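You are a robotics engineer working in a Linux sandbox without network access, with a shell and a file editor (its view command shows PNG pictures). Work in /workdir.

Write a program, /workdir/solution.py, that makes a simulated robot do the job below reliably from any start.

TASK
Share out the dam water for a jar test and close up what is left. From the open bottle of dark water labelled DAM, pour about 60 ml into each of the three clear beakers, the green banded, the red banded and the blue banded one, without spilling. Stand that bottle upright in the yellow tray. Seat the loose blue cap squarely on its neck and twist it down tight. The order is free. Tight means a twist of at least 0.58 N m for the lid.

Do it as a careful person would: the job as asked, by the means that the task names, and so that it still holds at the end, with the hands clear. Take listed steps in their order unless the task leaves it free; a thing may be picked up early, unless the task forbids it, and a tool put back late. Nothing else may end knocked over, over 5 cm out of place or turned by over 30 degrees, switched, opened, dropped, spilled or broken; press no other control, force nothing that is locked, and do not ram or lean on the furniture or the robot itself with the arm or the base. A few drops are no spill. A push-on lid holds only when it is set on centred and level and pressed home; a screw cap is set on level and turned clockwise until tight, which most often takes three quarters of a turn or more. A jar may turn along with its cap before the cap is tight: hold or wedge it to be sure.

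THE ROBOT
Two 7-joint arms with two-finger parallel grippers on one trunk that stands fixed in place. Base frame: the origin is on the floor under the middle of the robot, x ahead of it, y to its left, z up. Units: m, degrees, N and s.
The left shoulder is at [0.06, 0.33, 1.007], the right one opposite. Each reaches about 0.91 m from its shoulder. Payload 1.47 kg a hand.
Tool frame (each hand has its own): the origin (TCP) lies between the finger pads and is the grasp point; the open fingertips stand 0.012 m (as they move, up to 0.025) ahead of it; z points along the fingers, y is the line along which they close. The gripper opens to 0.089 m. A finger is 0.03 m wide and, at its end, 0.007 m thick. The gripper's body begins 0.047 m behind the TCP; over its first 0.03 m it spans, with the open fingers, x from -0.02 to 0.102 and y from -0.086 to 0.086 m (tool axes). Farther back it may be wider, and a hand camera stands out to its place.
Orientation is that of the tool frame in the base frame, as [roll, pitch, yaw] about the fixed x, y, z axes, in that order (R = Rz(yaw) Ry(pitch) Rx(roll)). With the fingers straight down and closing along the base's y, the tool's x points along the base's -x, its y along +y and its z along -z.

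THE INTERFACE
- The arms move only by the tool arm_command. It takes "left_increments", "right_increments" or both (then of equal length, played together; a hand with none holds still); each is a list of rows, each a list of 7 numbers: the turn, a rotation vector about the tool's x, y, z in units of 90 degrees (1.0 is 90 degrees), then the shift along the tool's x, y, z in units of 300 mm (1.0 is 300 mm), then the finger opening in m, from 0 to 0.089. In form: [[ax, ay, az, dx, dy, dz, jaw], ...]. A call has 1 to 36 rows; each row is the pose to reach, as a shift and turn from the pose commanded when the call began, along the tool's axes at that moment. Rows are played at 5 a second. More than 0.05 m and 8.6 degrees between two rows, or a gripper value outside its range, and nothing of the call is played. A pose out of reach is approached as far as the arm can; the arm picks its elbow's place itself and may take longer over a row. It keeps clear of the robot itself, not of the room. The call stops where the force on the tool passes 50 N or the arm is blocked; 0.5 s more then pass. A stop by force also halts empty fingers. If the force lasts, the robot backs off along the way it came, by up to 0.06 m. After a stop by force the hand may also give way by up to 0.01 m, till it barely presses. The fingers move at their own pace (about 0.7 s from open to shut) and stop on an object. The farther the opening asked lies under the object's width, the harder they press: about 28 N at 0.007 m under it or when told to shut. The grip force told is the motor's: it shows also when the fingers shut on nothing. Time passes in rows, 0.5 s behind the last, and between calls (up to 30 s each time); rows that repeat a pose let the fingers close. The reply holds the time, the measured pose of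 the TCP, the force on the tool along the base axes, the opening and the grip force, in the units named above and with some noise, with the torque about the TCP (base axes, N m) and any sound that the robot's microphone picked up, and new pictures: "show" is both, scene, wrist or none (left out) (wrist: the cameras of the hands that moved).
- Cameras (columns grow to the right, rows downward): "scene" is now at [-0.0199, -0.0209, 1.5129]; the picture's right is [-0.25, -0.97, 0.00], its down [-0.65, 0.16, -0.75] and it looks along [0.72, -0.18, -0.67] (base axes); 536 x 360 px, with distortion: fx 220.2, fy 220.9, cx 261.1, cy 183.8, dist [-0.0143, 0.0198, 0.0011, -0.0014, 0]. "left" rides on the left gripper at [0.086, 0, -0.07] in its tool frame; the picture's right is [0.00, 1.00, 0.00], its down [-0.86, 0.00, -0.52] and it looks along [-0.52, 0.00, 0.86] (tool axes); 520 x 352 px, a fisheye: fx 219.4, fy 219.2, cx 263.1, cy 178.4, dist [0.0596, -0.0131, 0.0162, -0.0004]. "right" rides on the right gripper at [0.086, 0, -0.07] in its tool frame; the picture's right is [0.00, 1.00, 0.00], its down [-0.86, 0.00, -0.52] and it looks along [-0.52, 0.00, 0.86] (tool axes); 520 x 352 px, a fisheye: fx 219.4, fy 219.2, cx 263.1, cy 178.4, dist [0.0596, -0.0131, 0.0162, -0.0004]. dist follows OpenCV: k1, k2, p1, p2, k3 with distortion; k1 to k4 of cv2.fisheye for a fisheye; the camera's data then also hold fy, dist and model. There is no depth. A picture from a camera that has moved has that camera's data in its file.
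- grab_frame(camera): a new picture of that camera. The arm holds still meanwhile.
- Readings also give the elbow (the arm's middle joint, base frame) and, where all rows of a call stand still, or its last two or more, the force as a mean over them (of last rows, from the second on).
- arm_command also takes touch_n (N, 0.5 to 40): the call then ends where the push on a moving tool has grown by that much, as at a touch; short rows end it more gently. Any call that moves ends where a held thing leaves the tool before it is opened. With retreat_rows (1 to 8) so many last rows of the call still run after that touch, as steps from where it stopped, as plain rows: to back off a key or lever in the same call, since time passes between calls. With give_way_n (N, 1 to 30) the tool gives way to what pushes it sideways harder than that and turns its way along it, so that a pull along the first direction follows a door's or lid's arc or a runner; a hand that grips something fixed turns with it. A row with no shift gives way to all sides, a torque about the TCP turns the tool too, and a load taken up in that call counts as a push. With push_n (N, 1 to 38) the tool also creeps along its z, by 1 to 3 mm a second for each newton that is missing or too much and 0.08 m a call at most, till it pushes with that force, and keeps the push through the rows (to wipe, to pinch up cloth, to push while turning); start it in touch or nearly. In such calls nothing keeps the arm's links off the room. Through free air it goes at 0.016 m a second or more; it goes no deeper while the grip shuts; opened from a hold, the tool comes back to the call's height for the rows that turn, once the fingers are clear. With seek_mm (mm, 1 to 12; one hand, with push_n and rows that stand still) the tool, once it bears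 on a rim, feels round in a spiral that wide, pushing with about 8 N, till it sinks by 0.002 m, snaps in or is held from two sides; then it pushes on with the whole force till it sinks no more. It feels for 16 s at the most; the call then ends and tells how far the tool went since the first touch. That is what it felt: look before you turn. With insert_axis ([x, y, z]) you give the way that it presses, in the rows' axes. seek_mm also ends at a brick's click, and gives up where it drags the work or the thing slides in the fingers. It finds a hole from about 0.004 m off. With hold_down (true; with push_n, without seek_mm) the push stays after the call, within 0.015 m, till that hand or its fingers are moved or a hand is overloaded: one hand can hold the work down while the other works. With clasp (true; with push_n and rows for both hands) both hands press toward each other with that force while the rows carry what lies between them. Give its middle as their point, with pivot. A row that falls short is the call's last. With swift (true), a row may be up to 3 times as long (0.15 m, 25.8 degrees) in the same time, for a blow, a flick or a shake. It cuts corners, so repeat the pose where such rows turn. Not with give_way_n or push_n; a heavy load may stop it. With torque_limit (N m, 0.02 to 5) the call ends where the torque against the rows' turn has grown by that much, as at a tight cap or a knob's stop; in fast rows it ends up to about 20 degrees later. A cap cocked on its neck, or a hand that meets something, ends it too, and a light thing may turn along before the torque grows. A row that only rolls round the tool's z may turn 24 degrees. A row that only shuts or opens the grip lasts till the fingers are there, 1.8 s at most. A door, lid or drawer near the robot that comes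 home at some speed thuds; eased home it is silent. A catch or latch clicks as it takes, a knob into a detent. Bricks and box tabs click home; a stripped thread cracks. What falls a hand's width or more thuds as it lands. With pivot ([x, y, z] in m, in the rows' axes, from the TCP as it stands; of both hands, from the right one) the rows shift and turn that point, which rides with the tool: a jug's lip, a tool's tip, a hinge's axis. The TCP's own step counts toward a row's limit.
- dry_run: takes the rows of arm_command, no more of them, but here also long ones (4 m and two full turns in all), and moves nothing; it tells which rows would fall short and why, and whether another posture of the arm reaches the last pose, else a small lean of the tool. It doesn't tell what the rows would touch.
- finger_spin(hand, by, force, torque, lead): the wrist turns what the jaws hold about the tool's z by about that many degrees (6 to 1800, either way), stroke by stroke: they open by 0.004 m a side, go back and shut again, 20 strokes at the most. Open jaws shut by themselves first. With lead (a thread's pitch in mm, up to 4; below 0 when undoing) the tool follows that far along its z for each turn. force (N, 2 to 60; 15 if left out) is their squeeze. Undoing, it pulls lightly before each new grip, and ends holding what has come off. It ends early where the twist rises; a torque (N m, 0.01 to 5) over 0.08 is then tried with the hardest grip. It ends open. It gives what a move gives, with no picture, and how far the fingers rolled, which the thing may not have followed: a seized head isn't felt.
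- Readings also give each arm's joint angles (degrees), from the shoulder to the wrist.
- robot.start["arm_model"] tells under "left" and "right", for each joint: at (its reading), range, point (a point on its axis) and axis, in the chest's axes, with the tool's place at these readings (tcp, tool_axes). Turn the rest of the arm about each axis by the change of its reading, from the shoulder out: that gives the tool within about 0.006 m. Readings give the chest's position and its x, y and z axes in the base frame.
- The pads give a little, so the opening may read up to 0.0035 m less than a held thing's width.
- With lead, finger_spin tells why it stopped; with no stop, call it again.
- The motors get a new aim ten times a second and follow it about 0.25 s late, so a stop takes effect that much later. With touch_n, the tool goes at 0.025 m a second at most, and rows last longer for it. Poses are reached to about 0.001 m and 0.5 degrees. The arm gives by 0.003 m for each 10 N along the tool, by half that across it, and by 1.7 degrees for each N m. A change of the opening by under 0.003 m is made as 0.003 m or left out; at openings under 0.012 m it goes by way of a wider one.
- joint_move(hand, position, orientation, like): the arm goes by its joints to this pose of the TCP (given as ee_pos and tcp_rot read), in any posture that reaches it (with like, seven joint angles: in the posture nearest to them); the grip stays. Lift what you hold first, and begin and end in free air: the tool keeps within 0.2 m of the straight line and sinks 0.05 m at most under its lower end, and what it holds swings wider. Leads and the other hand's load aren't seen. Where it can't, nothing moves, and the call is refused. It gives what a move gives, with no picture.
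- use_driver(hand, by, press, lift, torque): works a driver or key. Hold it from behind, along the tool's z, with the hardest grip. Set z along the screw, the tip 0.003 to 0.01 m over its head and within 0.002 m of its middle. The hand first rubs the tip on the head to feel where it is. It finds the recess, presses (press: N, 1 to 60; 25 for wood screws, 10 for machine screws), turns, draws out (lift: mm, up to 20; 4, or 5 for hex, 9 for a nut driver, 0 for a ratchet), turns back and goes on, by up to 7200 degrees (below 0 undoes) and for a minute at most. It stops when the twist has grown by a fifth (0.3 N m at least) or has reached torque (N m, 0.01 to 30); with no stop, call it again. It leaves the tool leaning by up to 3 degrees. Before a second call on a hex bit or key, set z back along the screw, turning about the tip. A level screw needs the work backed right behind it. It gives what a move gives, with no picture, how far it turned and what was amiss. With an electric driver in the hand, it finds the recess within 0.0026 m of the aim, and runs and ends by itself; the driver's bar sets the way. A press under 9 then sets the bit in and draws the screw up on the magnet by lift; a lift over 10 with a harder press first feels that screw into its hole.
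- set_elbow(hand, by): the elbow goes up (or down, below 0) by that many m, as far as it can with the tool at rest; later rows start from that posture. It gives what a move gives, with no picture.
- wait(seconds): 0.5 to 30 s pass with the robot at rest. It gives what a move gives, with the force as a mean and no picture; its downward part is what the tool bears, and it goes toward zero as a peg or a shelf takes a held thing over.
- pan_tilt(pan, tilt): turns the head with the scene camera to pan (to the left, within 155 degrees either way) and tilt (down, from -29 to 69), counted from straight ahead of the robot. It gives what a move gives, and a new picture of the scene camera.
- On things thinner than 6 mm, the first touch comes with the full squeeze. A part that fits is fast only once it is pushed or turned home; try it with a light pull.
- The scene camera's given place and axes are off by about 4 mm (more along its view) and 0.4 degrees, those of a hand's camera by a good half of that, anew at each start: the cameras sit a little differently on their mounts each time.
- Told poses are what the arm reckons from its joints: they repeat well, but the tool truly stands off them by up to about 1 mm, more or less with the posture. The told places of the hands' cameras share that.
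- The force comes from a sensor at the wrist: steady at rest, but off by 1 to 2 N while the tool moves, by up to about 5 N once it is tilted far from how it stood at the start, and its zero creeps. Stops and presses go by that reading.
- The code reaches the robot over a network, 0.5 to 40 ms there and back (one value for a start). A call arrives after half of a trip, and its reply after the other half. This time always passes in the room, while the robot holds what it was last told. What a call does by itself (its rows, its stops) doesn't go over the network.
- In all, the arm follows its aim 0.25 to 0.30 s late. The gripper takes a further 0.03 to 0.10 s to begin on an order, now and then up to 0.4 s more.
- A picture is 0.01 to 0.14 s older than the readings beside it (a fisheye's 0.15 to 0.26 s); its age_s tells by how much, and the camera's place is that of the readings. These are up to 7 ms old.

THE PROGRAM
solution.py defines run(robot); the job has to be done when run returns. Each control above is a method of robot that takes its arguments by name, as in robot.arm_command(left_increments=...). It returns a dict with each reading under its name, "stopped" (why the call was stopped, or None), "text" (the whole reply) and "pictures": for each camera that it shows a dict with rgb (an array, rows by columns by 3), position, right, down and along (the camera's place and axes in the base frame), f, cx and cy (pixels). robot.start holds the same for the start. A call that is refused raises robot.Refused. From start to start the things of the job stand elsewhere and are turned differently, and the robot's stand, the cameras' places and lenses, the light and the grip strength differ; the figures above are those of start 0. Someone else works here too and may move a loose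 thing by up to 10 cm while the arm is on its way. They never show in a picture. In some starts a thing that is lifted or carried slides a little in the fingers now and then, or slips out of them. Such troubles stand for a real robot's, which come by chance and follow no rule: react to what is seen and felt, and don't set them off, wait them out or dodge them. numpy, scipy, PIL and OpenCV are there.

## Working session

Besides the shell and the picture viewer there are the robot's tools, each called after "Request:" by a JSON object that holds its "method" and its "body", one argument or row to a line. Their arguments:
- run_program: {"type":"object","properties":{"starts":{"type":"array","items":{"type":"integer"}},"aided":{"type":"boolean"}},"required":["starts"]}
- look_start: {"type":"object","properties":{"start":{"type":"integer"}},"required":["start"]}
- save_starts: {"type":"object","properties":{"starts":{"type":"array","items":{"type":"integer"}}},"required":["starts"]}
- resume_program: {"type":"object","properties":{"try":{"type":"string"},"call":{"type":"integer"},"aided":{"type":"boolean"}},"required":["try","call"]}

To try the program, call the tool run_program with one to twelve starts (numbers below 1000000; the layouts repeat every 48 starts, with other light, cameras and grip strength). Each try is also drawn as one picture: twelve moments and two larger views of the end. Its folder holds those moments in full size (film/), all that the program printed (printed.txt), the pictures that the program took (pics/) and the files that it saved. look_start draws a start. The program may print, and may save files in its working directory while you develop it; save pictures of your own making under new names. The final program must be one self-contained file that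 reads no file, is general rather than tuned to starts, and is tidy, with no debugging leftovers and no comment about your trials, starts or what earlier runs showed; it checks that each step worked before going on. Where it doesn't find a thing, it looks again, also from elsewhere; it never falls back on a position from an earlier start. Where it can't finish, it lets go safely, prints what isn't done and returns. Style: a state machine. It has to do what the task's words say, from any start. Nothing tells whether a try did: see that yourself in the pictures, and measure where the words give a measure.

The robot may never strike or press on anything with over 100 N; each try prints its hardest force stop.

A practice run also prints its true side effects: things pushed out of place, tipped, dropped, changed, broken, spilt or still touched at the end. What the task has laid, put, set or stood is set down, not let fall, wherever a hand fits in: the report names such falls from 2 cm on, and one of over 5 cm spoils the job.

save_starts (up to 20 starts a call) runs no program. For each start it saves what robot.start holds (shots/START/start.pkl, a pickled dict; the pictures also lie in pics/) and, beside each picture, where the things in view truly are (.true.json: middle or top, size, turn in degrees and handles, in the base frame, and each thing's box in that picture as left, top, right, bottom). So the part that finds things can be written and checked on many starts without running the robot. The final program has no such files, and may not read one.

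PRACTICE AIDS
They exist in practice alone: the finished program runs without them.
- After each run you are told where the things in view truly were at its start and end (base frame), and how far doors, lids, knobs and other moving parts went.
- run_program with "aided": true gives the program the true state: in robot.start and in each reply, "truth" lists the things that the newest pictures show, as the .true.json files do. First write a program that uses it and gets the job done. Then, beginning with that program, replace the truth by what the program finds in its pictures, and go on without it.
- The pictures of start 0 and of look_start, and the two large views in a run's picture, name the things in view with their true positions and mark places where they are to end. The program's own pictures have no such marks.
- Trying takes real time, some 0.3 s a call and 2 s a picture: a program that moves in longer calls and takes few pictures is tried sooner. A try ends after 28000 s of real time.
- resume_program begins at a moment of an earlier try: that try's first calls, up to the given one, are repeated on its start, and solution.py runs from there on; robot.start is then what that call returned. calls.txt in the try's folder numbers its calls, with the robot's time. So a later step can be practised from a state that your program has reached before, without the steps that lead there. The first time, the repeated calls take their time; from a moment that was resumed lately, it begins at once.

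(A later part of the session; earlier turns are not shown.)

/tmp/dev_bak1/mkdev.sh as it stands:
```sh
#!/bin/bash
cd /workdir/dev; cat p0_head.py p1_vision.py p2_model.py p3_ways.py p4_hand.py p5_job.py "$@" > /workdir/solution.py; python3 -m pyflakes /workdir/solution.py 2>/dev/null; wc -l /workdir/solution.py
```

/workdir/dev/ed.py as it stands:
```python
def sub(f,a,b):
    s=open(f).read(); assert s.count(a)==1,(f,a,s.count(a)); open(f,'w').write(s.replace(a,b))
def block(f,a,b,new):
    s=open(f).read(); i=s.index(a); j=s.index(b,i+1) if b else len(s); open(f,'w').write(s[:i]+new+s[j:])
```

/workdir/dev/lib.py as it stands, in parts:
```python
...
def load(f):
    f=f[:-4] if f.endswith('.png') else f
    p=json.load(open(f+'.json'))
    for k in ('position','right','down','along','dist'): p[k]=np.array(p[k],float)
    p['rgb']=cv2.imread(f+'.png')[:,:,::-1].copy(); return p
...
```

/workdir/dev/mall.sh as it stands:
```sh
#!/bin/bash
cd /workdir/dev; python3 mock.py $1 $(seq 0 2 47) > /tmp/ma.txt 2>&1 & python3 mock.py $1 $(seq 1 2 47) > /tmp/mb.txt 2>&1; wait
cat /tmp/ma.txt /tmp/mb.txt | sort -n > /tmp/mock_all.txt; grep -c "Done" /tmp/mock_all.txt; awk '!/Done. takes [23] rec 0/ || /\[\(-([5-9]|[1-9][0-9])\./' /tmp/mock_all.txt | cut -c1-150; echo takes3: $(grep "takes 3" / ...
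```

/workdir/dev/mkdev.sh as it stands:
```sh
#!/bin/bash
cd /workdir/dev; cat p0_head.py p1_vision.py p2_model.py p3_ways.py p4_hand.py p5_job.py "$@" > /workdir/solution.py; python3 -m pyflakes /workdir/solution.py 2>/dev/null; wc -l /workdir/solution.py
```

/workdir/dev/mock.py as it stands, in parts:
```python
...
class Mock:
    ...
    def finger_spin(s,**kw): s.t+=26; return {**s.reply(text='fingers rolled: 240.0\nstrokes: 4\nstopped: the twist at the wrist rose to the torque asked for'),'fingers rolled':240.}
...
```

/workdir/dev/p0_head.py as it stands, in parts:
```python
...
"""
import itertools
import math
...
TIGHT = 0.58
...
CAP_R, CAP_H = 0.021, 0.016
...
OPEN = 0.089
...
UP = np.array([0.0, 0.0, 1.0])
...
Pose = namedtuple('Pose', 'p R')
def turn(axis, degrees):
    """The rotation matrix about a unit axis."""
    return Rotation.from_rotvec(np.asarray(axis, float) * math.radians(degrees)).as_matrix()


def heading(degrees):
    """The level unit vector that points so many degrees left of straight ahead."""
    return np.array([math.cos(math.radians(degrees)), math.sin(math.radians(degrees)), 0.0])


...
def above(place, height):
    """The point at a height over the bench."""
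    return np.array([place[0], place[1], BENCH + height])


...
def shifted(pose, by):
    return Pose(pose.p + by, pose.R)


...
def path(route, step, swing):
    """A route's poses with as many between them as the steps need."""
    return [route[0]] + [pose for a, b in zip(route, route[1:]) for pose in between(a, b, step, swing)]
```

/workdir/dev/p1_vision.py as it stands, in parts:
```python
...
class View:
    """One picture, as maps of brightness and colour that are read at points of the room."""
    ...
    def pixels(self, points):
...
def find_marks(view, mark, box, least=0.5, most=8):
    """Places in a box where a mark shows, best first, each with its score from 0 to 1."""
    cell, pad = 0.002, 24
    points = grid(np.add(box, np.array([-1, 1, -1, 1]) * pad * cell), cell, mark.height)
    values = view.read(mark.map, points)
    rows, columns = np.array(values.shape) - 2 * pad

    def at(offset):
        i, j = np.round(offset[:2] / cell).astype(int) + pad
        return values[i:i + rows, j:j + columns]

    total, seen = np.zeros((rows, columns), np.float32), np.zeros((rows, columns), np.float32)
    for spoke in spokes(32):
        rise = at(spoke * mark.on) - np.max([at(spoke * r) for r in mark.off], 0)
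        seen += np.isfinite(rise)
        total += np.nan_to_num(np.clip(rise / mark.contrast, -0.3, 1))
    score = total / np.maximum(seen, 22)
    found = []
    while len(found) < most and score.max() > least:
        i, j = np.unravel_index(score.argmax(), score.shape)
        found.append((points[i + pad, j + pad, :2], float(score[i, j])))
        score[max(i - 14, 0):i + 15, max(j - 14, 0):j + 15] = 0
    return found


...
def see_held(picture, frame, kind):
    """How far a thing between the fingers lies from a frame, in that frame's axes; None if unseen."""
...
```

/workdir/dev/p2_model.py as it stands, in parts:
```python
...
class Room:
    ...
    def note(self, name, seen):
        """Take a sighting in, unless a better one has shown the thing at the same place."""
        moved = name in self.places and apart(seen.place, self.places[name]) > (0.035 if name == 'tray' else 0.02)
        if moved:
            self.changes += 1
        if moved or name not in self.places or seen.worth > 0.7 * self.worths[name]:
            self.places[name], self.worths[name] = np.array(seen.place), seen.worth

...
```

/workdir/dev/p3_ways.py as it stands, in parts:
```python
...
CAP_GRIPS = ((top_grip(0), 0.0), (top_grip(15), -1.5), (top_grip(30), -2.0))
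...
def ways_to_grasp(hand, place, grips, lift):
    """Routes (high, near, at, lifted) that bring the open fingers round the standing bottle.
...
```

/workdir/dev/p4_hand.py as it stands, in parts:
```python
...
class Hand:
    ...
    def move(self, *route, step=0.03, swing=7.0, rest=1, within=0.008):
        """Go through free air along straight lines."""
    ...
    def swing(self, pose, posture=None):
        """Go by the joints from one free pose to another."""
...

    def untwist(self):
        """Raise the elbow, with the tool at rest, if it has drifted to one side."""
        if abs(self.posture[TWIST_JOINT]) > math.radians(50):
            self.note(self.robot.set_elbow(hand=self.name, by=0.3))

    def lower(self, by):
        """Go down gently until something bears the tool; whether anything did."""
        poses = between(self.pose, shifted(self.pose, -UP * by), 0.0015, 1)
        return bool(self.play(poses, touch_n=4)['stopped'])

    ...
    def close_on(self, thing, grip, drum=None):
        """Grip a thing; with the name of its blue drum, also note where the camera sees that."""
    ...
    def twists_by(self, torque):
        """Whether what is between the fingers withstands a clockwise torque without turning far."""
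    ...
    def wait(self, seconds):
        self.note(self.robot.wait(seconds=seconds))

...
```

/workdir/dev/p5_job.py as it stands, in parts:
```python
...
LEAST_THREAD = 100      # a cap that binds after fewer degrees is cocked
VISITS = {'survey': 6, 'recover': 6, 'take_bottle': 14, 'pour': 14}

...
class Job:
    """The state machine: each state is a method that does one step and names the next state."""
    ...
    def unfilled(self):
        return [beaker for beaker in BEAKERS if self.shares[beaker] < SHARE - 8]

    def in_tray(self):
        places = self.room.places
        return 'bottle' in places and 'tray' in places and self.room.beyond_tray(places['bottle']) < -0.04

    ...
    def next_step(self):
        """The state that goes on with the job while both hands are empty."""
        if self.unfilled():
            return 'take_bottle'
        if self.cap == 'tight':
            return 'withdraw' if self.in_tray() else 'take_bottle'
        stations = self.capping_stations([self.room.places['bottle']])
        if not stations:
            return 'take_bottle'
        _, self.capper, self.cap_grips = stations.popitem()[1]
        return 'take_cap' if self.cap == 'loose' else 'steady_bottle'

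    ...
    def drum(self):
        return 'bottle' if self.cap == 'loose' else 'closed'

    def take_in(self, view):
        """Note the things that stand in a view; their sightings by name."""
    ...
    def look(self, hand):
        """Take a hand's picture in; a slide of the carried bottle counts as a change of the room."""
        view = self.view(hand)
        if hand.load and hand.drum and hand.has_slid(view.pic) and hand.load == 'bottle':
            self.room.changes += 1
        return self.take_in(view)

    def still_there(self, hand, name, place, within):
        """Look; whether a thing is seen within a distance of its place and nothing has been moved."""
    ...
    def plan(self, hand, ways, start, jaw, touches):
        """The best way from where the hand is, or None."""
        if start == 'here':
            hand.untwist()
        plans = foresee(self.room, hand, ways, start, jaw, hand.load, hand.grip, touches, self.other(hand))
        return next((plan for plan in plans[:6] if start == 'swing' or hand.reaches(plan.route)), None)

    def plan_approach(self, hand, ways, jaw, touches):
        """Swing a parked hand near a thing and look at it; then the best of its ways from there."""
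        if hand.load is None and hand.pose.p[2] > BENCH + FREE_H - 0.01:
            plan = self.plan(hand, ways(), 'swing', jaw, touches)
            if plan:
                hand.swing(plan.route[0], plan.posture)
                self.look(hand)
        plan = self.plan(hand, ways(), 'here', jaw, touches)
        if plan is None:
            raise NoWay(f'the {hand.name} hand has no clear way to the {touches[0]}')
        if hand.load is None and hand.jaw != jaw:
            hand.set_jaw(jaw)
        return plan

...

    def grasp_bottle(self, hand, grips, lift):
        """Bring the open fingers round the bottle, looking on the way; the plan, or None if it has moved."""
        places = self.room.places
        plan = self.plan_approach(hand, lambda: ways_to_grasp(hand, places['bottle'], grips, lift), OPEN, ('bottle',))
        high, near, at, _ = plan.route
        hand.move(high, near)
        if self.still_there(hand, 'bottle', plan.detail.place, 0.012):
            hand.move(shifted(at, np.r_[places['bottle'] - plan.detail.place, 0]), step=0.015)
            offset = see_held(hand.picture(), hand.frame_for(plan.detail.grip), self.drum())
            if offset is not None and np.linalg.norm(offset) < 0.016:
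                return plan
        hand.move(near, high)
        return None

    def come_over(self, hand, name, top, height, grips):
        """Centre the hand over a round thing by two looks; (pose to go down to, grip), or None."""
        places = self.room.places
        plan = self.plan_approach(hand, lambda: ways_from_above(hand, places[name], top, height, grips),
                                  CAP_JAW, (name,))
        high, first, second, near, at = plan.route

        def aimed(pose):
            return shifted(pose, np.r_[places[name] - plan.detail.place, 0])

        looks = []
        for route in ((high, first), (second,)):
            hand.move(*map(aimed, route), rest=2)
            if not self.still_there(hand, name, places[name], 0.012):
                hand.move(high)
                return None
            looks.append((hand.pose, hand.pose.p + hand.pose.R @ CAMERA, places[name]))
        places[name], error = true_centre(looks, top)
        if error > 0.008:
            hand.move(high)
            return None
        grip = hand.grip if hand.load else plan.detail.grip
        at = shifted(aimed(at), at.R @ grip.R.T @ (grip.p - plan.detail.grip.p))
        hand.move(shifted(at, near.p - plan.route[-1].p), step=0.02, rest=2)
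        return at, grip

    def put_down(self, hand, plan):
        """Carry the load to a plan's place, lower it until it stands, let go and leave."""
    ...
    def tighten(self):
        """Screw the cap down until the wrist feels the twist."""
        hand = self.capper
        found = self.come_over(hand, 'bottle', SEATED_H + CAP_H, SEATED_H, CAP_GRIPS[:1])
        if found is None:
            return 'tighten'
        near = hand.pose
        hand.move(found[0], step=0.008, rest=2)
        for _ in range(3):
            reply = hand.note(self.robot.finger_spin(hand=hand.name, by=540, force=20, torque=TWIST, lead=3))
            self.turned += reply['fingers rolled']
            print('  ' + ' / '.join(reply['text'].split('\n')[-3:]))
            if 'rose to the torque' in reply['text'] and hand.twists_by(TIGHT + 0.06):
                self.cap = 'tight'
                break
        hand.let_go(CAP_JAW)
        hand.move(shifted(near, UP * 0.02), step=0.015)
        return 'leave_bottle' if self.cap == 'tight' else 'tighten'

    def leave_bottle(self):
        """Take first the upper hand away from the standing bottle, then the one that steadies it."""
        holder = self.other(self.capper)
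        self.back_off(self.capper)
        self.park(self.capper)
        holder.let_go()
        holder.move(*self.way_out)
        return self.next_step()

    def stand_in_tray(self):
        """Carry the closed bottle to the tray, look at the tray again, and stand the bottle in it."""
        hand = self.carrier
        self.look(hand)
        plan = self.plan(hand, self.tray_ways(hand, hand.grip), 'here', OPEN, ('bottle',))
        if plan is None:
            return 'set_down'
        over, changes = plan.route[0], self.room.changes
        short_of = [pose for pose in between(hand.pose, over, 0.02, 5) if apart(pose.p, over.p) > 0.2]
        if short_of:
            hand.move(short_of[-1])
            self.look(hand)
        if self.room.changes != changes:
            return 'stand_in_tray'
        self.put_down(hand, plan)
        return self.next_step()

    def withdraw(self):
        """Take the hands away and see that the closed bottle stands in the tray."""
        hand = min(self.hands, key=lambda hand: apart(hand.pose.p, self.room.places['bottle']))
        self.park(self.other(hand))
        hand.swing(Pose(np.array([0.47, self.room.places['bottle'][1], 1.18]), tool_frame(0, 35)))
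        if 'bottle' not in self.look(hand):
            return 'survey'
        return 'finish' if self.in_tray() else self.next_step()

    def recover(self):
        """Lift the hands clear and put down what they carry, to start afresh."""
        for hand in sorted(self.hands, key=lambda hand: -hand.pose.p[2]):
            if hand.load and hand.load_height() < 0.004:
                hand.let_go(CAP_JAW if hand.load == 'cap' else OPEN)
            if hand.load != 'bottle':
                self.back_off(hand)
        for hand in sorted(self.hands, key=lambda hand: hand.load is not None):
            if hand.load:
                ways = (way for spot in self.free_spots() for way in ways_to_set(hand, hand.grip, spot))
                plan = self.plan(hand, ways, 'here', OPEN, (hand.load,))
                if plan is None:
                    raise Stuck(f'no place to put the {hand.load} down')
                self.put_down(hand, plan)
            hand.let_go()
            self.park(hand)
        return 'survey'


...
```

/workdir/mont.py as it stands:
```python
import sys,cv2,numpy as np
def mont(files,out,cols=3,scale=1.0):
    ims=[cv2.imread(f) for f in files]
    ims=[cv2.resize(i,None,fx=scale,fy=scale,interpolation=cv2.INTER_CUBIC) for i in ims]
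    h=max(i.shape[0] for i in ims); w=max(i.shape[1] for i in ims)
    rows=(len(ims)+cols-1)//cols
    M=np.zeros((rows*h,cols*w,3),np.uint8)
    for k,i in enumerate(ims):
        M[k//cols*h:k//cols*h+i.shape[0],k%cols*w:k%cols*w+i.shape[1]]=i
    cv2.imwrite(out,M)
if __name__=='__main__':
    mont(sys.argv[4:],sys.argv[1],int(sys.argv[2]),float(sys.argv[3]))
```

View /workdir/runs/016_start13/film.png

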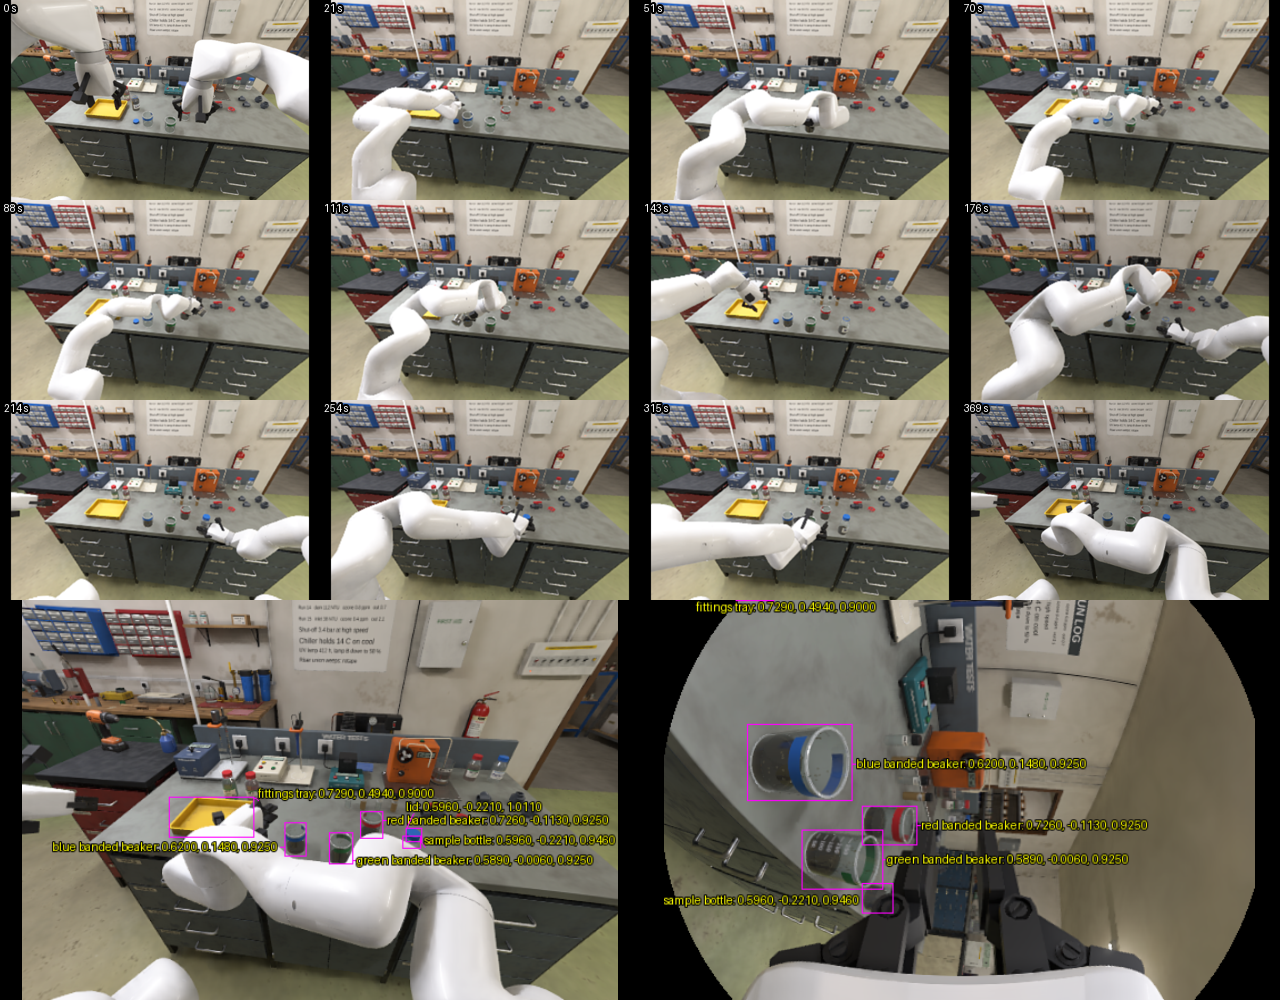

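```bash
cd /workdir/runs/016_start13; ls pics | grep png | tr '\n' ' '; grep -n "seat_cap\|leave_bottle" log.txt | cut -c1-250 | head -40
```

```text
000_left.png 000_right.png 000_scene.png 004_right.png 005_left.png 009_left.png 012_left.png 014_left.png 017_left.png 019_left.png 025_left.png 034_left.png 041_left.png 049_left.png 058_left.png 066_left.png 072_left.png 081_left.png 088_left.png 098_left.png 101_left.png 105_left.png 108_left.png 112_left.png 117_right.png 120_right.png 122_right.png 128_left.png 134_left.png 136_left.png 142_left.png 144_left.png 154_left.png 159_left.png 169_right.png 170_left.png 173_left.png 177_left.png 187_right.png 188_left.png 191_left.png 195_left.png 205_right.png 206_left.png 209_left.png 212_left.png 222_right.png 223_left.png 232_left.png 238_left.png 244_right.png 203:102 set_elbow untwist<plan<plan_approach<come_over<seat_cap t=175.6 ['left hand out of reach, approached as far as the arm can: row 1']
207:104 arm_command play<move<come_over<seat_cap<attempt t=182.1 ["left joints allow a turn about the tool's z of: [110.0, -280.0]"]
211:106 arm_command play<move<come_over<seat_cap<attempt t=183.7 ["left joints allow a turn about the tool's z of: [110.0, -280.0]"]
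213:107 set_elbow untwist<plan<plan_approach<come_over<seat_cap t=184.6 ['left hand out of reach, approached as far as the arm can: row 1']
217:109 arm_command play<move<come_over<seat_cap<attempt t=190.3 ["left joints allow a turn about the tool's z of: [220.0, -140.0]"]
221:111 arm_command play<move<come_over<seat_cap<attempt t=194.3 ["left joints allow a turn about the tool's z of: [120.0, -230.0]"]
225:113 arm_command play<move<come_over<seat_cap<attempt t=196.3 ["left joints allow a turn about the tool's z of: [130.0, -220.0]"]
227:114 arm_command play<move<seat_cap<attempt<run t=197.9 ["left joints allow a turn about the tool's z of: [130.0, -220.0]"]
229:115 arm_command play<lower<seat_cap<attempt<run t=200.2 ["left joints allow a turn about the tool's z of: [130.0, -230.0]", "stopped in row 9 (left hand): the force on the tool changed by as much as was asked; the commanded pose now lies on the r
231:116 arm_command play<seat_cap<attempt<run<run t=202.0 ["left joints allow a turn about the tool's z of: [130.0, -230.0]"]
233:117 grab_frame picture<seat_cap<attempt<run<run t=None ['taken']
235:118 arm_command play<seat_cap<attempt<run<run t=205.6 ["left joints allow a turn about the tool's z of: [130.0, -230.0]", 'the left tool went since the first touch: [0.0009, -0.001, -0.0094]', 'stopped in row 6 (left hand): it sank and bears agai
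237:119 grab_frame picture<seat_cap<attempt<run<run t=None ['taken']
239:120 arm_command play<set_jaw<let_go<seat_cap<attempt t=207.1 ["left joints allow a turn about the tool's z of: [130.0, -230.0]"]
241:121 arm_command play<move<seat_cap<attempt<run t=208.7 ["left joints allow a turn about the tool's z of: [130.0, -220.0]"]
243:122 arm_command play<move<back_off<leave_bottle<attempt t=210.4 ["left joints allow a turn about the tool's z of: [120.0, -240.0]"]
245:123 joint_move swing<park<leave_bottle<attempt<run t=214.0 []
247:124 arm_command play<set_jaw<let_go<leave_bottle<attempt t=215.6 ["right joints allow a turn about the tool's z of: [320.0, -20.0]"]
249:125 arm_command play<move<leave_bottle<attempt<run t=218.0 ["right joints allow a turn about the tool's z of: [300.0, -40.0]"]
```

```bash
cd /workdir/runs/016_start13; python3 /workdir/mont.py /tmp/m.png 3 0.85 pics/154_left.png pics/159_left.png pics/177_left.png pics/128_left.png pics/134_left.png pics/136_left.png; sed -n '201,226p' log.txt | cut -c1-420 | grep -v "^    " | cut -c1-200; sed -n '202p;204p;208p;214p' log.txt | cut -c1-330
```

```text
101 arm_command play<set_jaw<close_on<steady_bottle<attempt t=173.8 ["right joints allow a turn about the tool's z of: [320.0, -20.0]"]
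102 set_elbow untwist<plan<plan_approach<come_over<seat_cap t=175.6 ['left hand out of reach, approached as far as the arm can: row 1']
103 dry_run reaches<<genexpr><plan<plan_approach<come_over t=None ['every row is in reach']
104 arm_command play<move<come_over<seat_cap<attempt t=182.1 ["left joints allow a turn about the tool's z of: [110.0, -280.0]"]
105 grab_frame picture<view<look<still_there<come_over t=None ['taken']
106 arm_command play<move<come_over<seat_cap<attempt t=183.7 ["left joints allow a turn about the tool's z of: [110.0, -280.0]"]
107 set_elbow untwist<plan<plan_approach<come_over<seat_cap t=184.6 ['left hand out of reach, approached as far as the arm can: row 1']
108 dry_run reaches<<genexpr><plan<plan_approach<come_over t=None ['every row is in reach']
109 arm_command play<move<come_over<seat_cap<attempt t=190.3 ["left joints allow a turn about the tool's z of: [220.0, -140.0]"]
110 grab_frame picture<view<look<still_there<come_over t=None ['taken']
111 arm_command play<move<come_over<seat_cap<attempt t=194.3 ["left joints allow a turn about the tool's z of: [120.0, -230.0]"]
112 grab_frame picture<view<look<still_there<come_over t=None ['taken']
113 arm_command play<move<come_over<seat_cap<attempt t=196.3 ["left joints allow a turn about the tool's z of: [130.0, -220.0]"]
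    {'left_ee_pos': [0.4948, 0.0102, 1.0951], 'left_ft_force': [-0.2, 0.4, 0.1], 'left_moment': [-0.05, -0.01, -0.03], 'left_width': 0.0409, 'left_joint angles': [-80.5, -51.5, 88.2, 75.2, 22.9, 94.3, 76.4], 'right_ee_pos': [0.6011, -0.2145, 0.9278], 'right_ft_force': [0.5, -0.2, 0.0], 'right_moment': [0.11, -0.01, 0.04], 'right
    {'left_ee_pos': [0.4958, 0.0108, 1.0958], 'left_ft_force': [-0.3, 0.5, 0.3], 'left_moment': [-0.09, -0.01, -0.04], 'left_width': 0.0409, 'left_joint angles': [-108.6, -21.1, 150.3, 75.3, -19.0, 93.2, 103.2], 'right_ee_pos': [0.601, -0.2144, 0.9278], 'right_ft_force': [0.0, 0.1, 0.1], 'right_moment': [0.12, 0.0, 0.04], 'right
    {'left_ee_pos': [0.5671, -0.1592, 1.0566], 'left_ft_force': [-0.3, 0.0, 0.5], 'left_moment': [0.03, 0.01, 0.01], 'left_width': 0.0412, 'left_joint angles': [-109.5, -20.8, 151.0, 96.6, 3.5, 24.0, -74.8], 'right_ee_pos': [0.6009, -0.2144, 0.9278], 'right_ft_force': [-0.2, 0.1, 0.4], 'right_moment': [0.1, -0.01, 0.0], 'right_w
    {'left_ee_pos': [0.5335, -0.1242, 1.0904], 'left_ft_force': [0.0, 0.1, 0.5], 'left_moment': [0.02, 0.05, -0.01], 'left_width': 0.0412, 'left_joint angles': [-102.3, -9.5, 145.4, 105.0, -5.5, 26.6, -69.6], 'right_ee_pos': [0.6011, -0.2146, 0.9278], 'right_ft_force': [0.3, -0.6, 0.4], 'right_moment': [0.07, 0.0, 0.0], 'right_w
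```

View /tmp/m.png

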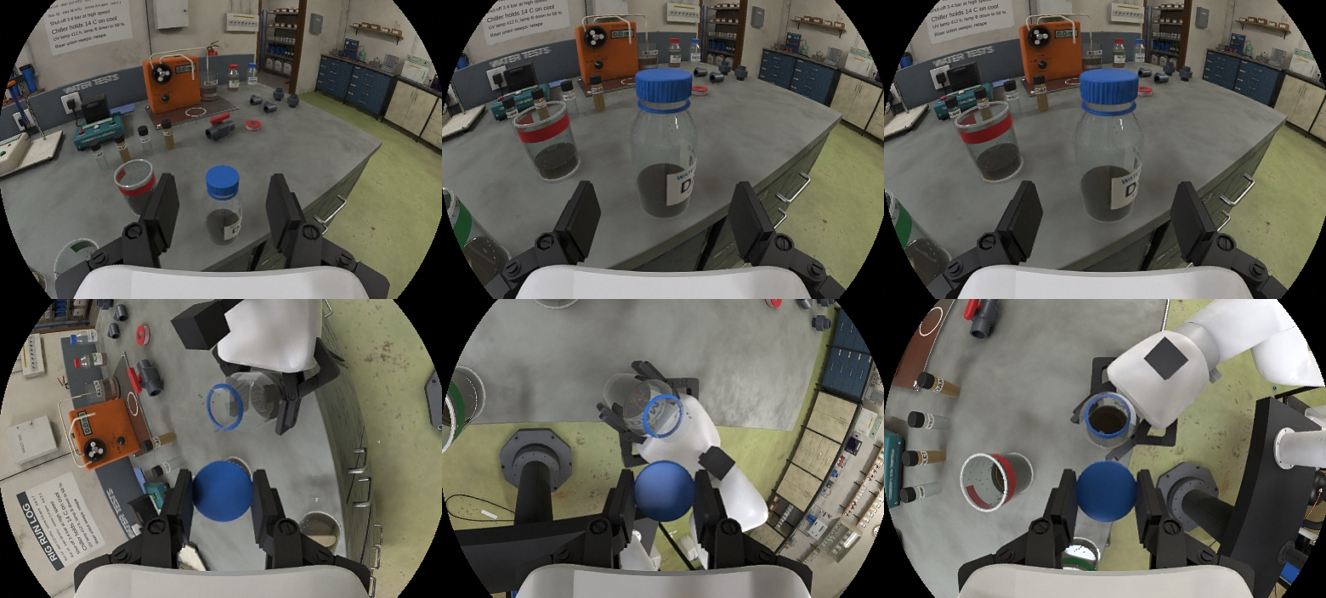

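```bash
cd /workdir/runs/016_start41; grep -n -B4 -A6 REFUSED log.txt | cut -c1-620 | sed 's/_ft_force[^]]*]//g; s/_moment[^]]*]//g' | cut -c1-400; grep -c set_elbow log.txt ../016_start43/log.txt; cat /workdir/dev/side2.py; cd /workdir/dev; for r in 43 13 41; do python3 side2.py /workdir/runs/016_start$r; done
```

```text
315-158 arm_command play<move<put_down<stand_in_tray<attempt t=283.8 ["left joints allow a turn about the tool's z of: [60.0, -280.0]"]
316-    {'left_ee_pos': [0.6186, 0.1966, 1.0903], 'left, 'left, 'left_width': 0.0889, 'left_joint angles': [-22.1, 12.3, 15.2, 103.0, 68.0, 77.0, -112.2], 'right_ee_pos': [0.3799, -0.58, 1.2001], 'right, 'right, 'right_width': 0.0889, 'right_joint angles': [-59.0, -38.4, 0.1, 132.0, 51.9, 62.7, -74.0]}
317-159 grab_frame picture<view<look<put_down<stand_in_tray t=None ['taken']
318-    {}
319:160 joint_move ['swing', 'withdraw', 'attempt', 'run', 'run'] REFUSED it found no way there; nothing moved
320-161 arm_command play<move<back_off<recover<attempt t=285.7 ["left joints allow a turn about the tool's z of: [60.0, -290.0]"]
321-    {'left_ee_pos': [0.5505, 0.2731, 1.1099], 'left, 'left, 'left_width': 0.0889, 'left_joint angles': [-29.6, 2.5, 9.3, 111.0, 65.6, 89.8, -115.6], 'right_ee_pos': [0.38, -0.5798, 1.2], 'right, 'right, 'right_width': 0.0889, 'right_joint angles': [-59.0, -38.4, 0.1, 132.0, 51.9, 62.7, -74.0]}
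322-162 arm_command play<set_jaw<let_go<recover<attempt t=286.9 ["right joints allow a turn about the tool's z of: [260.0, -180.0]"]
323-    {'left_ee_pos': [0.5507, 0.2728, 1.1099], 'left, 'left, 'left_width': 0.0889, 'left_joint angles': [-29.6, 2.6, 9.3, 110.9, 65.6, 89.8, -115.6], 'right_ee_pos': [0.38, -0.5798, 1.2001], 'right, 'right, 'right_width': 0.0889, 'right_joint angles': [-59.0, -38.4, 0.1, 132.0, 51.9, 62.7, -74.0]}
324-163 arm_command play<set_jaw<let_go<recover<attempt t=288.1 ["left joints allow a turn about the tool's z of: [60.0, -290.0]"]
325-    {'left_ee_pos': [0.5507, 0.2728, 1.1099], 'left, 'left, 'left_width': 0.0889, 'left_joint angles': [-29.6, 2.5, 9.3, 110.9, 65.6, 89.8, -115.6], 'right_ee_pos': [0.38, -0.5798, 1.2001], 'right, 'right, 'right_width': 0.0889, 'right_joint angles': [-59.0, -38.4, 0.1, 132.0, 51.9, 62.7, -74.0]}
log.txt:0
../016_start43/log.txt:1
from lib import *
def level(f,ret=False):
    p,place,est=pickle.load(open(f,'rb')); v=View(p)
    to=v.eye[:2]-place; a0=math.atan2(to[1],to[0])
    ang=a0+np.radians(np.linspace(-22,22,60)); hs=np.arange(.1,-.012,-.00025)
    P=np.stack(np.broadcast_arrays(place[0]+.0345*np.cos(ang)[None],place[1]+.0345*np.sin(ang)[None],BENCH+hs[:,None]),-1)
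    L=1-v.read('dark',P); prof=np.median(L,1); d=gaussian_filter1d(prof,2,order=1); rid=-gaussian_filter1d(prof,5,order=2)
    def pick(sig,lo,hi):
        m=np.flatnonzero((hs>lo)&(hs<hi)); return hs[m[np.nanargmax(sig[m])]]
    rim=pick(rid,.082,.096); foot=pick(d,-.006,.011)
    sat=np.median(L,1); wl=pick(-d,foot+.010,foot+.030)
    ml=(wl-foot)/(rim-foot)*85.5*3.546
    return ml,est,rim,foot,wl
if __name__=='__main__':
    for f in sys.argv[1:]:
        r=level(f); print(f[-28:],'ml %.1f est %.1f'%r[:2],np.round(np.array(r[2:])*1000,1))Traceback (most recent call last):
  File "/workdir/dev/side2.py", line 16, in <module>
    r=level(f); print(f[-28:],'ml %.1f est %.1f'%r[:2],np.round(np.array(r[2:])*1000,1))
  File "/workdir/dev/side2.py", line 3, in level
    p,place,est=pickle.load(open(f,'rb')); v=View(p)
                            ~~~~^^^^^^^^
IsADirectoryError: [Errno 21] Is a directory: '/workdir/runs/016_start43'
Traceback (most recent call last):
  File "/workdir/dev/side2.py", line 16, in <module>
    r=level(f); print(f[-28:],'ml %.1f est %.1f'%r[:2],np.round(np.array(r[2:])*1000,1))
  File "/workdir/dev/side2.py", line 3, in level
    p,place,est=pickle.load(open(f,'rb')); v=View(p)
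                            ~~~~^^^^^^^^
IsADirectoryError: [Errno 21] Is a directory: '/workdir/runs/016_start13'
Traceback (most recent call last):
  File "/workdir/dev/side2.py", line 16, in <module>
    r=level(f); print(f[-28:],'ml %.1f est %.1f'%r[:2],np.round(np.array(r[2:])*1000,1))
  File "/workdir/dev/side2.py", line 3, in level
    p,place,est=pickle.load(open(f,'rb')); v=View(p)
                            ~~~~^^^^^^^^
IsADirectoryError: [Errno 21] Is a directory: '/workdir/runs/016_start41'
```

```bash
cd /workdir/dev; python3 side2.py /workdir/runs/016_start*/side_*.pkl; cat lib.py; cat > /tmp/sv.py <<'EOF'
import sys; sys.path.insert(0,'/workdir/dev')
from lib import *
ims=[]
for f in sys.argv[1:]:
    p,place,est=pickle.load(open(f,'rb')); v=View(p)
    to=v.eye[:2]-place; a0=math.atan2(to[1],to[0]); u=np.array([-math.sin(a0),math.cos(a0),0]); n=np.array([math.cos(a0),math.sin(a0),0])
    s,h=np.meshgrid(np.arange(-.045,.045,.0003),np.arange(.1,-.012,-.0003))
    dep=np.sqrt(np.maximum(.035**2-s**2,0))
    P=above(place,0)+s[...,None]*u+dep[...,None]*n+h[...,None]*UP
    w=v.pixels(P).astype(np.float32); im=cv2.remap(np.ascontiguousarray(p['rgb'][...,::-1]),w[...,0],w[...,1],cv2.INTER_CUBIC)
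    im=np.clip(im*1.5,0,255).astype(np.uint8); cv2.putText(im,'%s %.0f'%(f[-22:-4],est),(2,14),0,.45,(0,255,255)); ims.append(im)
while len(ims)%4: ims.append(ims[0]*0)
cv2.imwrite('/tmp/m.png',np.vstack([np.hstack(ims[k:k+4]) for k in range(0,len(ims),4)]))
EOF
cp /tmp/sv.py /workdir/dev/sv.py; python3 sv.py /workdir/runs/016_start*/side_*.pkl
```

```text
ns/016_start13/side_blue.pkl ml 55.6 est 56.0 [86.5 -0.8 15.2]
s/016_start13/side_green.pkl ml 61.5 est 60.9 [91.   6.  23.2]
uns/016_start13/side_red.pkl ml 63.7 est 62.5 [91.5  7.  24.7]
ns/016_start41/side_blue.pkl ml 61.2 est 58.3 [88.   3.7 20.7]
s/016_start41/side_green.pkl ml 65.1 est 60.8 [88.2  3.2 21.5]
uns/016_start41/side_red.pkl ml 57.9 est 57.5 [89.2  1.5 18.2]
s/016_start43/side_green.pkl ml 60.5 est 61.0 [92.   6.7 23.7]
uns/016_start43/side_red.pkl ml 62.1 est 62.6 [89.2  5.  22.2]
import json,glob,sys,time,pickle,os
from truth import truth
for f in ('p0_head.py','p1_vision.py','p2_model.py','p3_ways.py','p4_hand.py','p5_job.py'):
    exec(compile(open('/workdir/dev/'+f).read(),f,'exec'))
np.set_printoptions(precision=4,suppress=True,linewidth=160)
def load(f):
    f=f[:-4] if f.endswith('.png') else f
    p=json.load(open(f+'.json'))
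    for k in ('position','right','down','along','dist'): p[k]=np.array(p[k],float)
    p['rgb']=cv2.imread(f+'.png')[:,:,::-1].copy(); return p
def tool_of(p):
    C=np.array([[0,1,0],[-0.8563,0,-0.5166],[-0.5166,0,0.8563]]).T
    R=np.array([p['right'],p['down'],p['along']]).T@C.T
    R=Rotation.from_matrix(R).as_matrix()
    return Pose(p['position']-R@CAMERA,R)
def frame_of(p,grip):
    t=tool_of(p); A=t.R@grip.R.T; return Pose(t.p-A@grip.p,A)
def own_balls(p,w,load=None,grip=None):
    t=tool_of(p); B=np.r_[fingertip_balls(w),hand_balls(w),load_balls(load,grip)]; B[:,:3]=B[:,:3]@t.R.T+t.p; return B
def draw(p,pts,col=(0,255,0),im=None,sc=2):
    if im is None: im=cv2.resize(p['rgb'][:,:,::-1].copy(),None,fx=sc,fy=sc,interpolation=cv2.INTER_CUBIC)
    for u,v in View(p).pixels(pts): 
        if abs(u)<2000 and abs(v)<2000: cv2.circle(im,(int((u+.5)*sc),int((v+.5)*sc)),1,col,-1)
    return im
```

View /tmp/m.png

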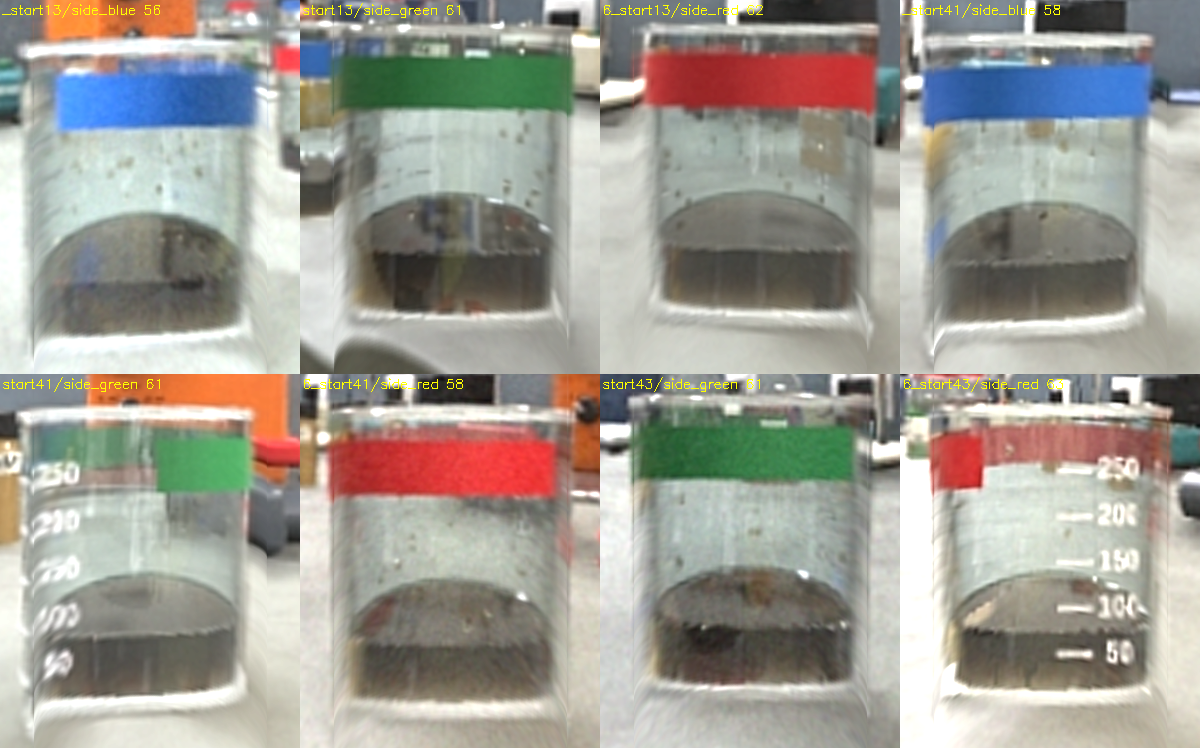

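```bash
cd /workdir/dev; cat > /tmp/e.py <<'EOF'
import sys; sys.path.insert(0,'/workdir/dev')
from ed import *
sub('p1_vision.py','''    """Places in a box where a mark shows, best first, each with its score from 0 to 1."""''',
'''    """Places in a box where a mark shows, best first, each with its score from 0 to 1.

    Places that are seen at a glancing angle are left out: their distance would be unsure.
    """''')
sub('p1_vision.py','''    score = total / np.maximum(seen, 22)
''','''    sight = view.eye - points[pad:-pad, pad:-pad]
    score = total / np.maximum(seen, 22) * (sight[..., 2] > 0.35 * np.linalg.norm(sight, axis=-1))
''')
block('p5_job.py','    def grasp_bottle(','    def come_over(','''    def grasp_bottle(self, hand, grips, lift):
        """Bring the open fingers round the bottle, looking on the way; the plan, or None if it has moved."""
        places = self.room.places
        plan = self.plan_approach(hand, lambda: ways_to_grasp(hand, places['bottle'], grips, lift), OPEN, ('bottle',))
        high, near, at, _ = plan.route
        hand.move(high)
        if not self.still_there(hand, 'bottle', plan.detail.place, 0.012):
            return None
        frame = Pose(above(places['bottle'], 0.0), at.R @ plan.detail.grip.R.T)
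        changes = self.room.changes
        for pose, step in ((near, 0.03), (at, 0.015)):
            hand.move(shifted(pose, frame.p - above(plan.detail.place, 0.0)), step=step)
            view = self.view(hand)
            self.take_in(view)
            offset = see_held(view.pic, frame, self.drum())
            if offset is None or np.linalg.norm(offset) > 0.016 or self.room.changes != changes:
                hand.move(near, high)
                return None
            frame = shifted(frame, frame.R @ offset * (1, 1, 0))
        return plan

''')
block('p5_job.py','    def withdraw(self):','    def recover(self):','')
sub('p5_job.py',"return 'withdraw' if self.in_tray() else 'take_bottle'","return 'finish' if self.in_tray() else 'take_bottle'")
sub('p5_job.py','''        if self.room.changes != changes:
            return 'stand_in_tray'
        self.put_down(hand, plan)
        return self.next_step()
''','''        if self.room.changes != changes:
            return 'stand_in_tray'
        self.put_down(hand, plan)
        return 'survey'
''')
sub('p5_job.py','''            if plan:
                hand.swing(plan.route[0], plan.posture)
                self.look(hand)
''','''            if plan:
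                with contextlib.suppress(self.robot.Refused):
                    hand.swing(plan.route[0], plan.posture)
                self.look(hand)
''')
sub('p0_head.py','import itertools','import contextlib\nimport itertools')
sub('p5_job.py','''        if start == 'here':
            hand.untwist()
''','')
block('p4_hand.py','    def untwist(self):','    def lower(','')
sub('p5_job.py',"VISITS = {'survey': 6,","VISITS = {'survey': 8,")
EOF
python3 /tmp/e.py; ./mall.sh; ./mall.sh -d
```

```text
48
13 Done. takes 2 rec 0 cap right sim 281 cpu 8 worst [(-7.7, 'bottle', 'left'), (-2.7, 'cap', 'left')]
32 Done. takes 2 rec 0 cap left sim 251 cpu 6 worst [(-5.7, 'bottle', 'left'), (-2.9, 'cap', 'left')]
36 Done. takes 2 rec 0 cap left sim 259 cpu 7 worst [(-6.0, 'bottle', 'right'), (-3.2, 'cap', 'left')]
39 Done. takes 2 rec 0 cap right sim 250 cpu 7 worst [(-10.1, 'bottle', 'right'), (-4.6, 'cap', 'right')]
41 Done. takes 2 rec 0 cap left sim 263 cpu 7 worst [(-9.0, 'bottle', 'right'), (-6.2, 'bottle', 'right')]
43 Done. takes 2 rec 0 cap right sim 249 cpu 7 worst [(-8.6, 'bottle', 'right'), (-4.7, 'cap', 'right')]
takes3: 6 11 24 27 33
48
5 Done. takes 3 rec 1 cap left sim 301 cpu 10 worst [(-4.0, 'bottle', 'left'), (-2.7, 'bottle', 'right')]
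9 Done. takes 2 rec 0 cap left sim 262 cpu 7 worst [(-6.6, 'bottle', 'right'), (-3.2, 'bottle', 'right')]
13 Done. takes 2 rec 0 cap right sim 262 cpu 8 worst [(-5.8, 'bottle', 'left'), (-2.7, 'cap', 'right')]
14 Done. takes 2 rec 0 cap right sim 257 cpu 8 worst [(-7.9, 'bottle', 'left'), (-4.6, 'bottle', 'left')]
22 Done. takes 2 rec 0 cap right sim 254 cpu 7 worst [(-5.5, 'bottle', 'left'), (-2.6, 'bottle', 'left')]
27 Done. takes 3 rec 0 cap right sim 273 cpu 8 worst [(-5.8, 'bottle', 'right'), (-3.1, 'bottle', 'left')]
36 Done. takes 2 rec 0 cap left sim 259 cpu 6 worst [(-6.1, 'bottle', 'right'), (-3.8, 'cap', 'left')]
39 Done. takes 2 rec 0 cap right sim 252 cpu 7 worst [(-7.3, 'bottle', 'right'), (-4.3, 'bottle', 'left')]
41 Done. takes 2 rec 0 cap left sim 266 cpu 7 worst [(-9.9, 'bottle', 'right'), (-6.2, 'bottle', 'right')]
43 Done. takes 2 rec 0 cap right sim 250 cpu 6 worst [(-6.7, 'bottle', 'right'), (-4.2, 'bottle', 'right')]
47 Done. takes 2 rec 0 cap left sim 250 cpu 8 worst [(-7.2, 'bottle', 'left'), (-3.2, 'bottle', 'left')]
takes3: 5 6 27 33
```

```bash
cd /workdir/dev; cat > /tmp/e.py <<'EOF'
import sys; sys.path.insert(0,'/workdir/dev')
from ed import *
sub('p5_job.py','''            if 'rose to the torque' in reply['text'] and hand.twists_by(TIGHT + 0.06):
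''','''            bound = 'rose to the torque' in reply['text']
            if bound and self.turned < LEAST_THREAD:
                return 'unscrew'
            if bound and hand.twists_by(TIGHT + 0.06):
''')
sub('p5_job.py','''    def leave_bottle(self):''','''    def unscrew(self):
        """Take off a cap that has bound too soon; it is then put down, to be gripped squarely anew."""
        hand = self.capper
        reply = hand.note(self.robot.finger_spin(hand=hand.name, by=-540, force=30, lead=-3))
        print('  ' + ' / '.join(reply['text'].split('\\n')[-3:]), hand.width, hand.pose.p)
        hand.close_on('cap', CAP_GRIPS[0][0])
        hand.move(shifted(hand.pose, UP * 0.03), step=0.005)
        self.cap = 'loose'
        return 'recover'

    def leave_bottle(self):''')
EOF
python3 /tmp/e.py
cat > tail_weigh.py <<'EOF'


def weigh(hand):
    home, zs = hand.pose, []
    for k in range(12):
        by = [UP * 0.01, heading(40 * k) * 0.004 + UP * 0.002][k % 2]
        hand.move(shifted(home, by), home, step=0.01)
        zs.append(hand.robot.wait(seconds=1.0)[f'{hand.name}_mean force'][2])
    print(f'  weigh {hand.name} {hand.load} t={hand.robot.wait(seconds=0.5)["t"]} {np.mean(zs):.3f} +- {np.std(zs) / 12 ** .5:.3f}')


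_take, _put = Job.take_bottle, Job.put_down
_grasp = Job.grasp_bottle


def grasp_bottle(self, hand, grips, lift):
    plan = _grasp(self, hand, grips, lift)
    if plan and lift and self.unfilled():
        weigh(hand)
    return plan


def take_bottle(self):
    state = _take(self)
    if state == 'pour':
        weigh(self.carrier)
    return state


def put_down(self, hand, plan):
    wanted = hand.load == 'bottle' and self.cap == 'loose'
    if wanted:
        hand.move(plan.route[0], step=0.02)
        weigh(hand)
    _put(self, hand, plan)
    if wanted:
        weigh(hand)
        print('  total', sum(self.shares.values()))


Job.grasp_bottle, Job.take_bottle, Job.put_down = grasp_bottle, take_bottle, put_down
EOF
cat > tail_cock.py <<'EOF'


_come, COCKED = Job.come_over, []


def come_over(self, hand, name, top, height, grips):
    found = _come(self, hand, name, top, height, grips)
    if found and hand.load == 'cap' and not COCKED:
        at, grip = found
        tilt = (5, 9, 14)[int(self.robot.start['truth'] is not None and abs(self.robot.start['right_ee_pos'][0]) * 1e4) % 3]
        COCKED.append(tilt)
        print('  cocking by', tilt)
        axes = at.R @ grip.R.T
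        foot, R = at.p - axes @ grip.p, turn(at.R[:, 1], tilt)
        found = Pose(foot + R @ (at.p - foot) + UP * CAP_R * math.radians(tilt), R @ at.R), grip
    return found


Job.come_over = come_over
EOF
python3 - <<'EOF'
import pickle
for s in range(12):
    S=pickle.load(open(f'/workdir/shots/{s}/start.pkl','rb')); print(s,(5,9,14)[int(abs(S['right_ee_pos'][0])*1e4)%3],end='; ')
EOF
./mkdev.sh tail_log.py tail_weigh.py tail_cock.py
```

```text
0 14; 1 14; 2 14; 3 5; 4 5; 5 5; 6 5; 7 5; 8 5; 9 9; 10 5; 11 9; 1586 /workdir/solution.py
```

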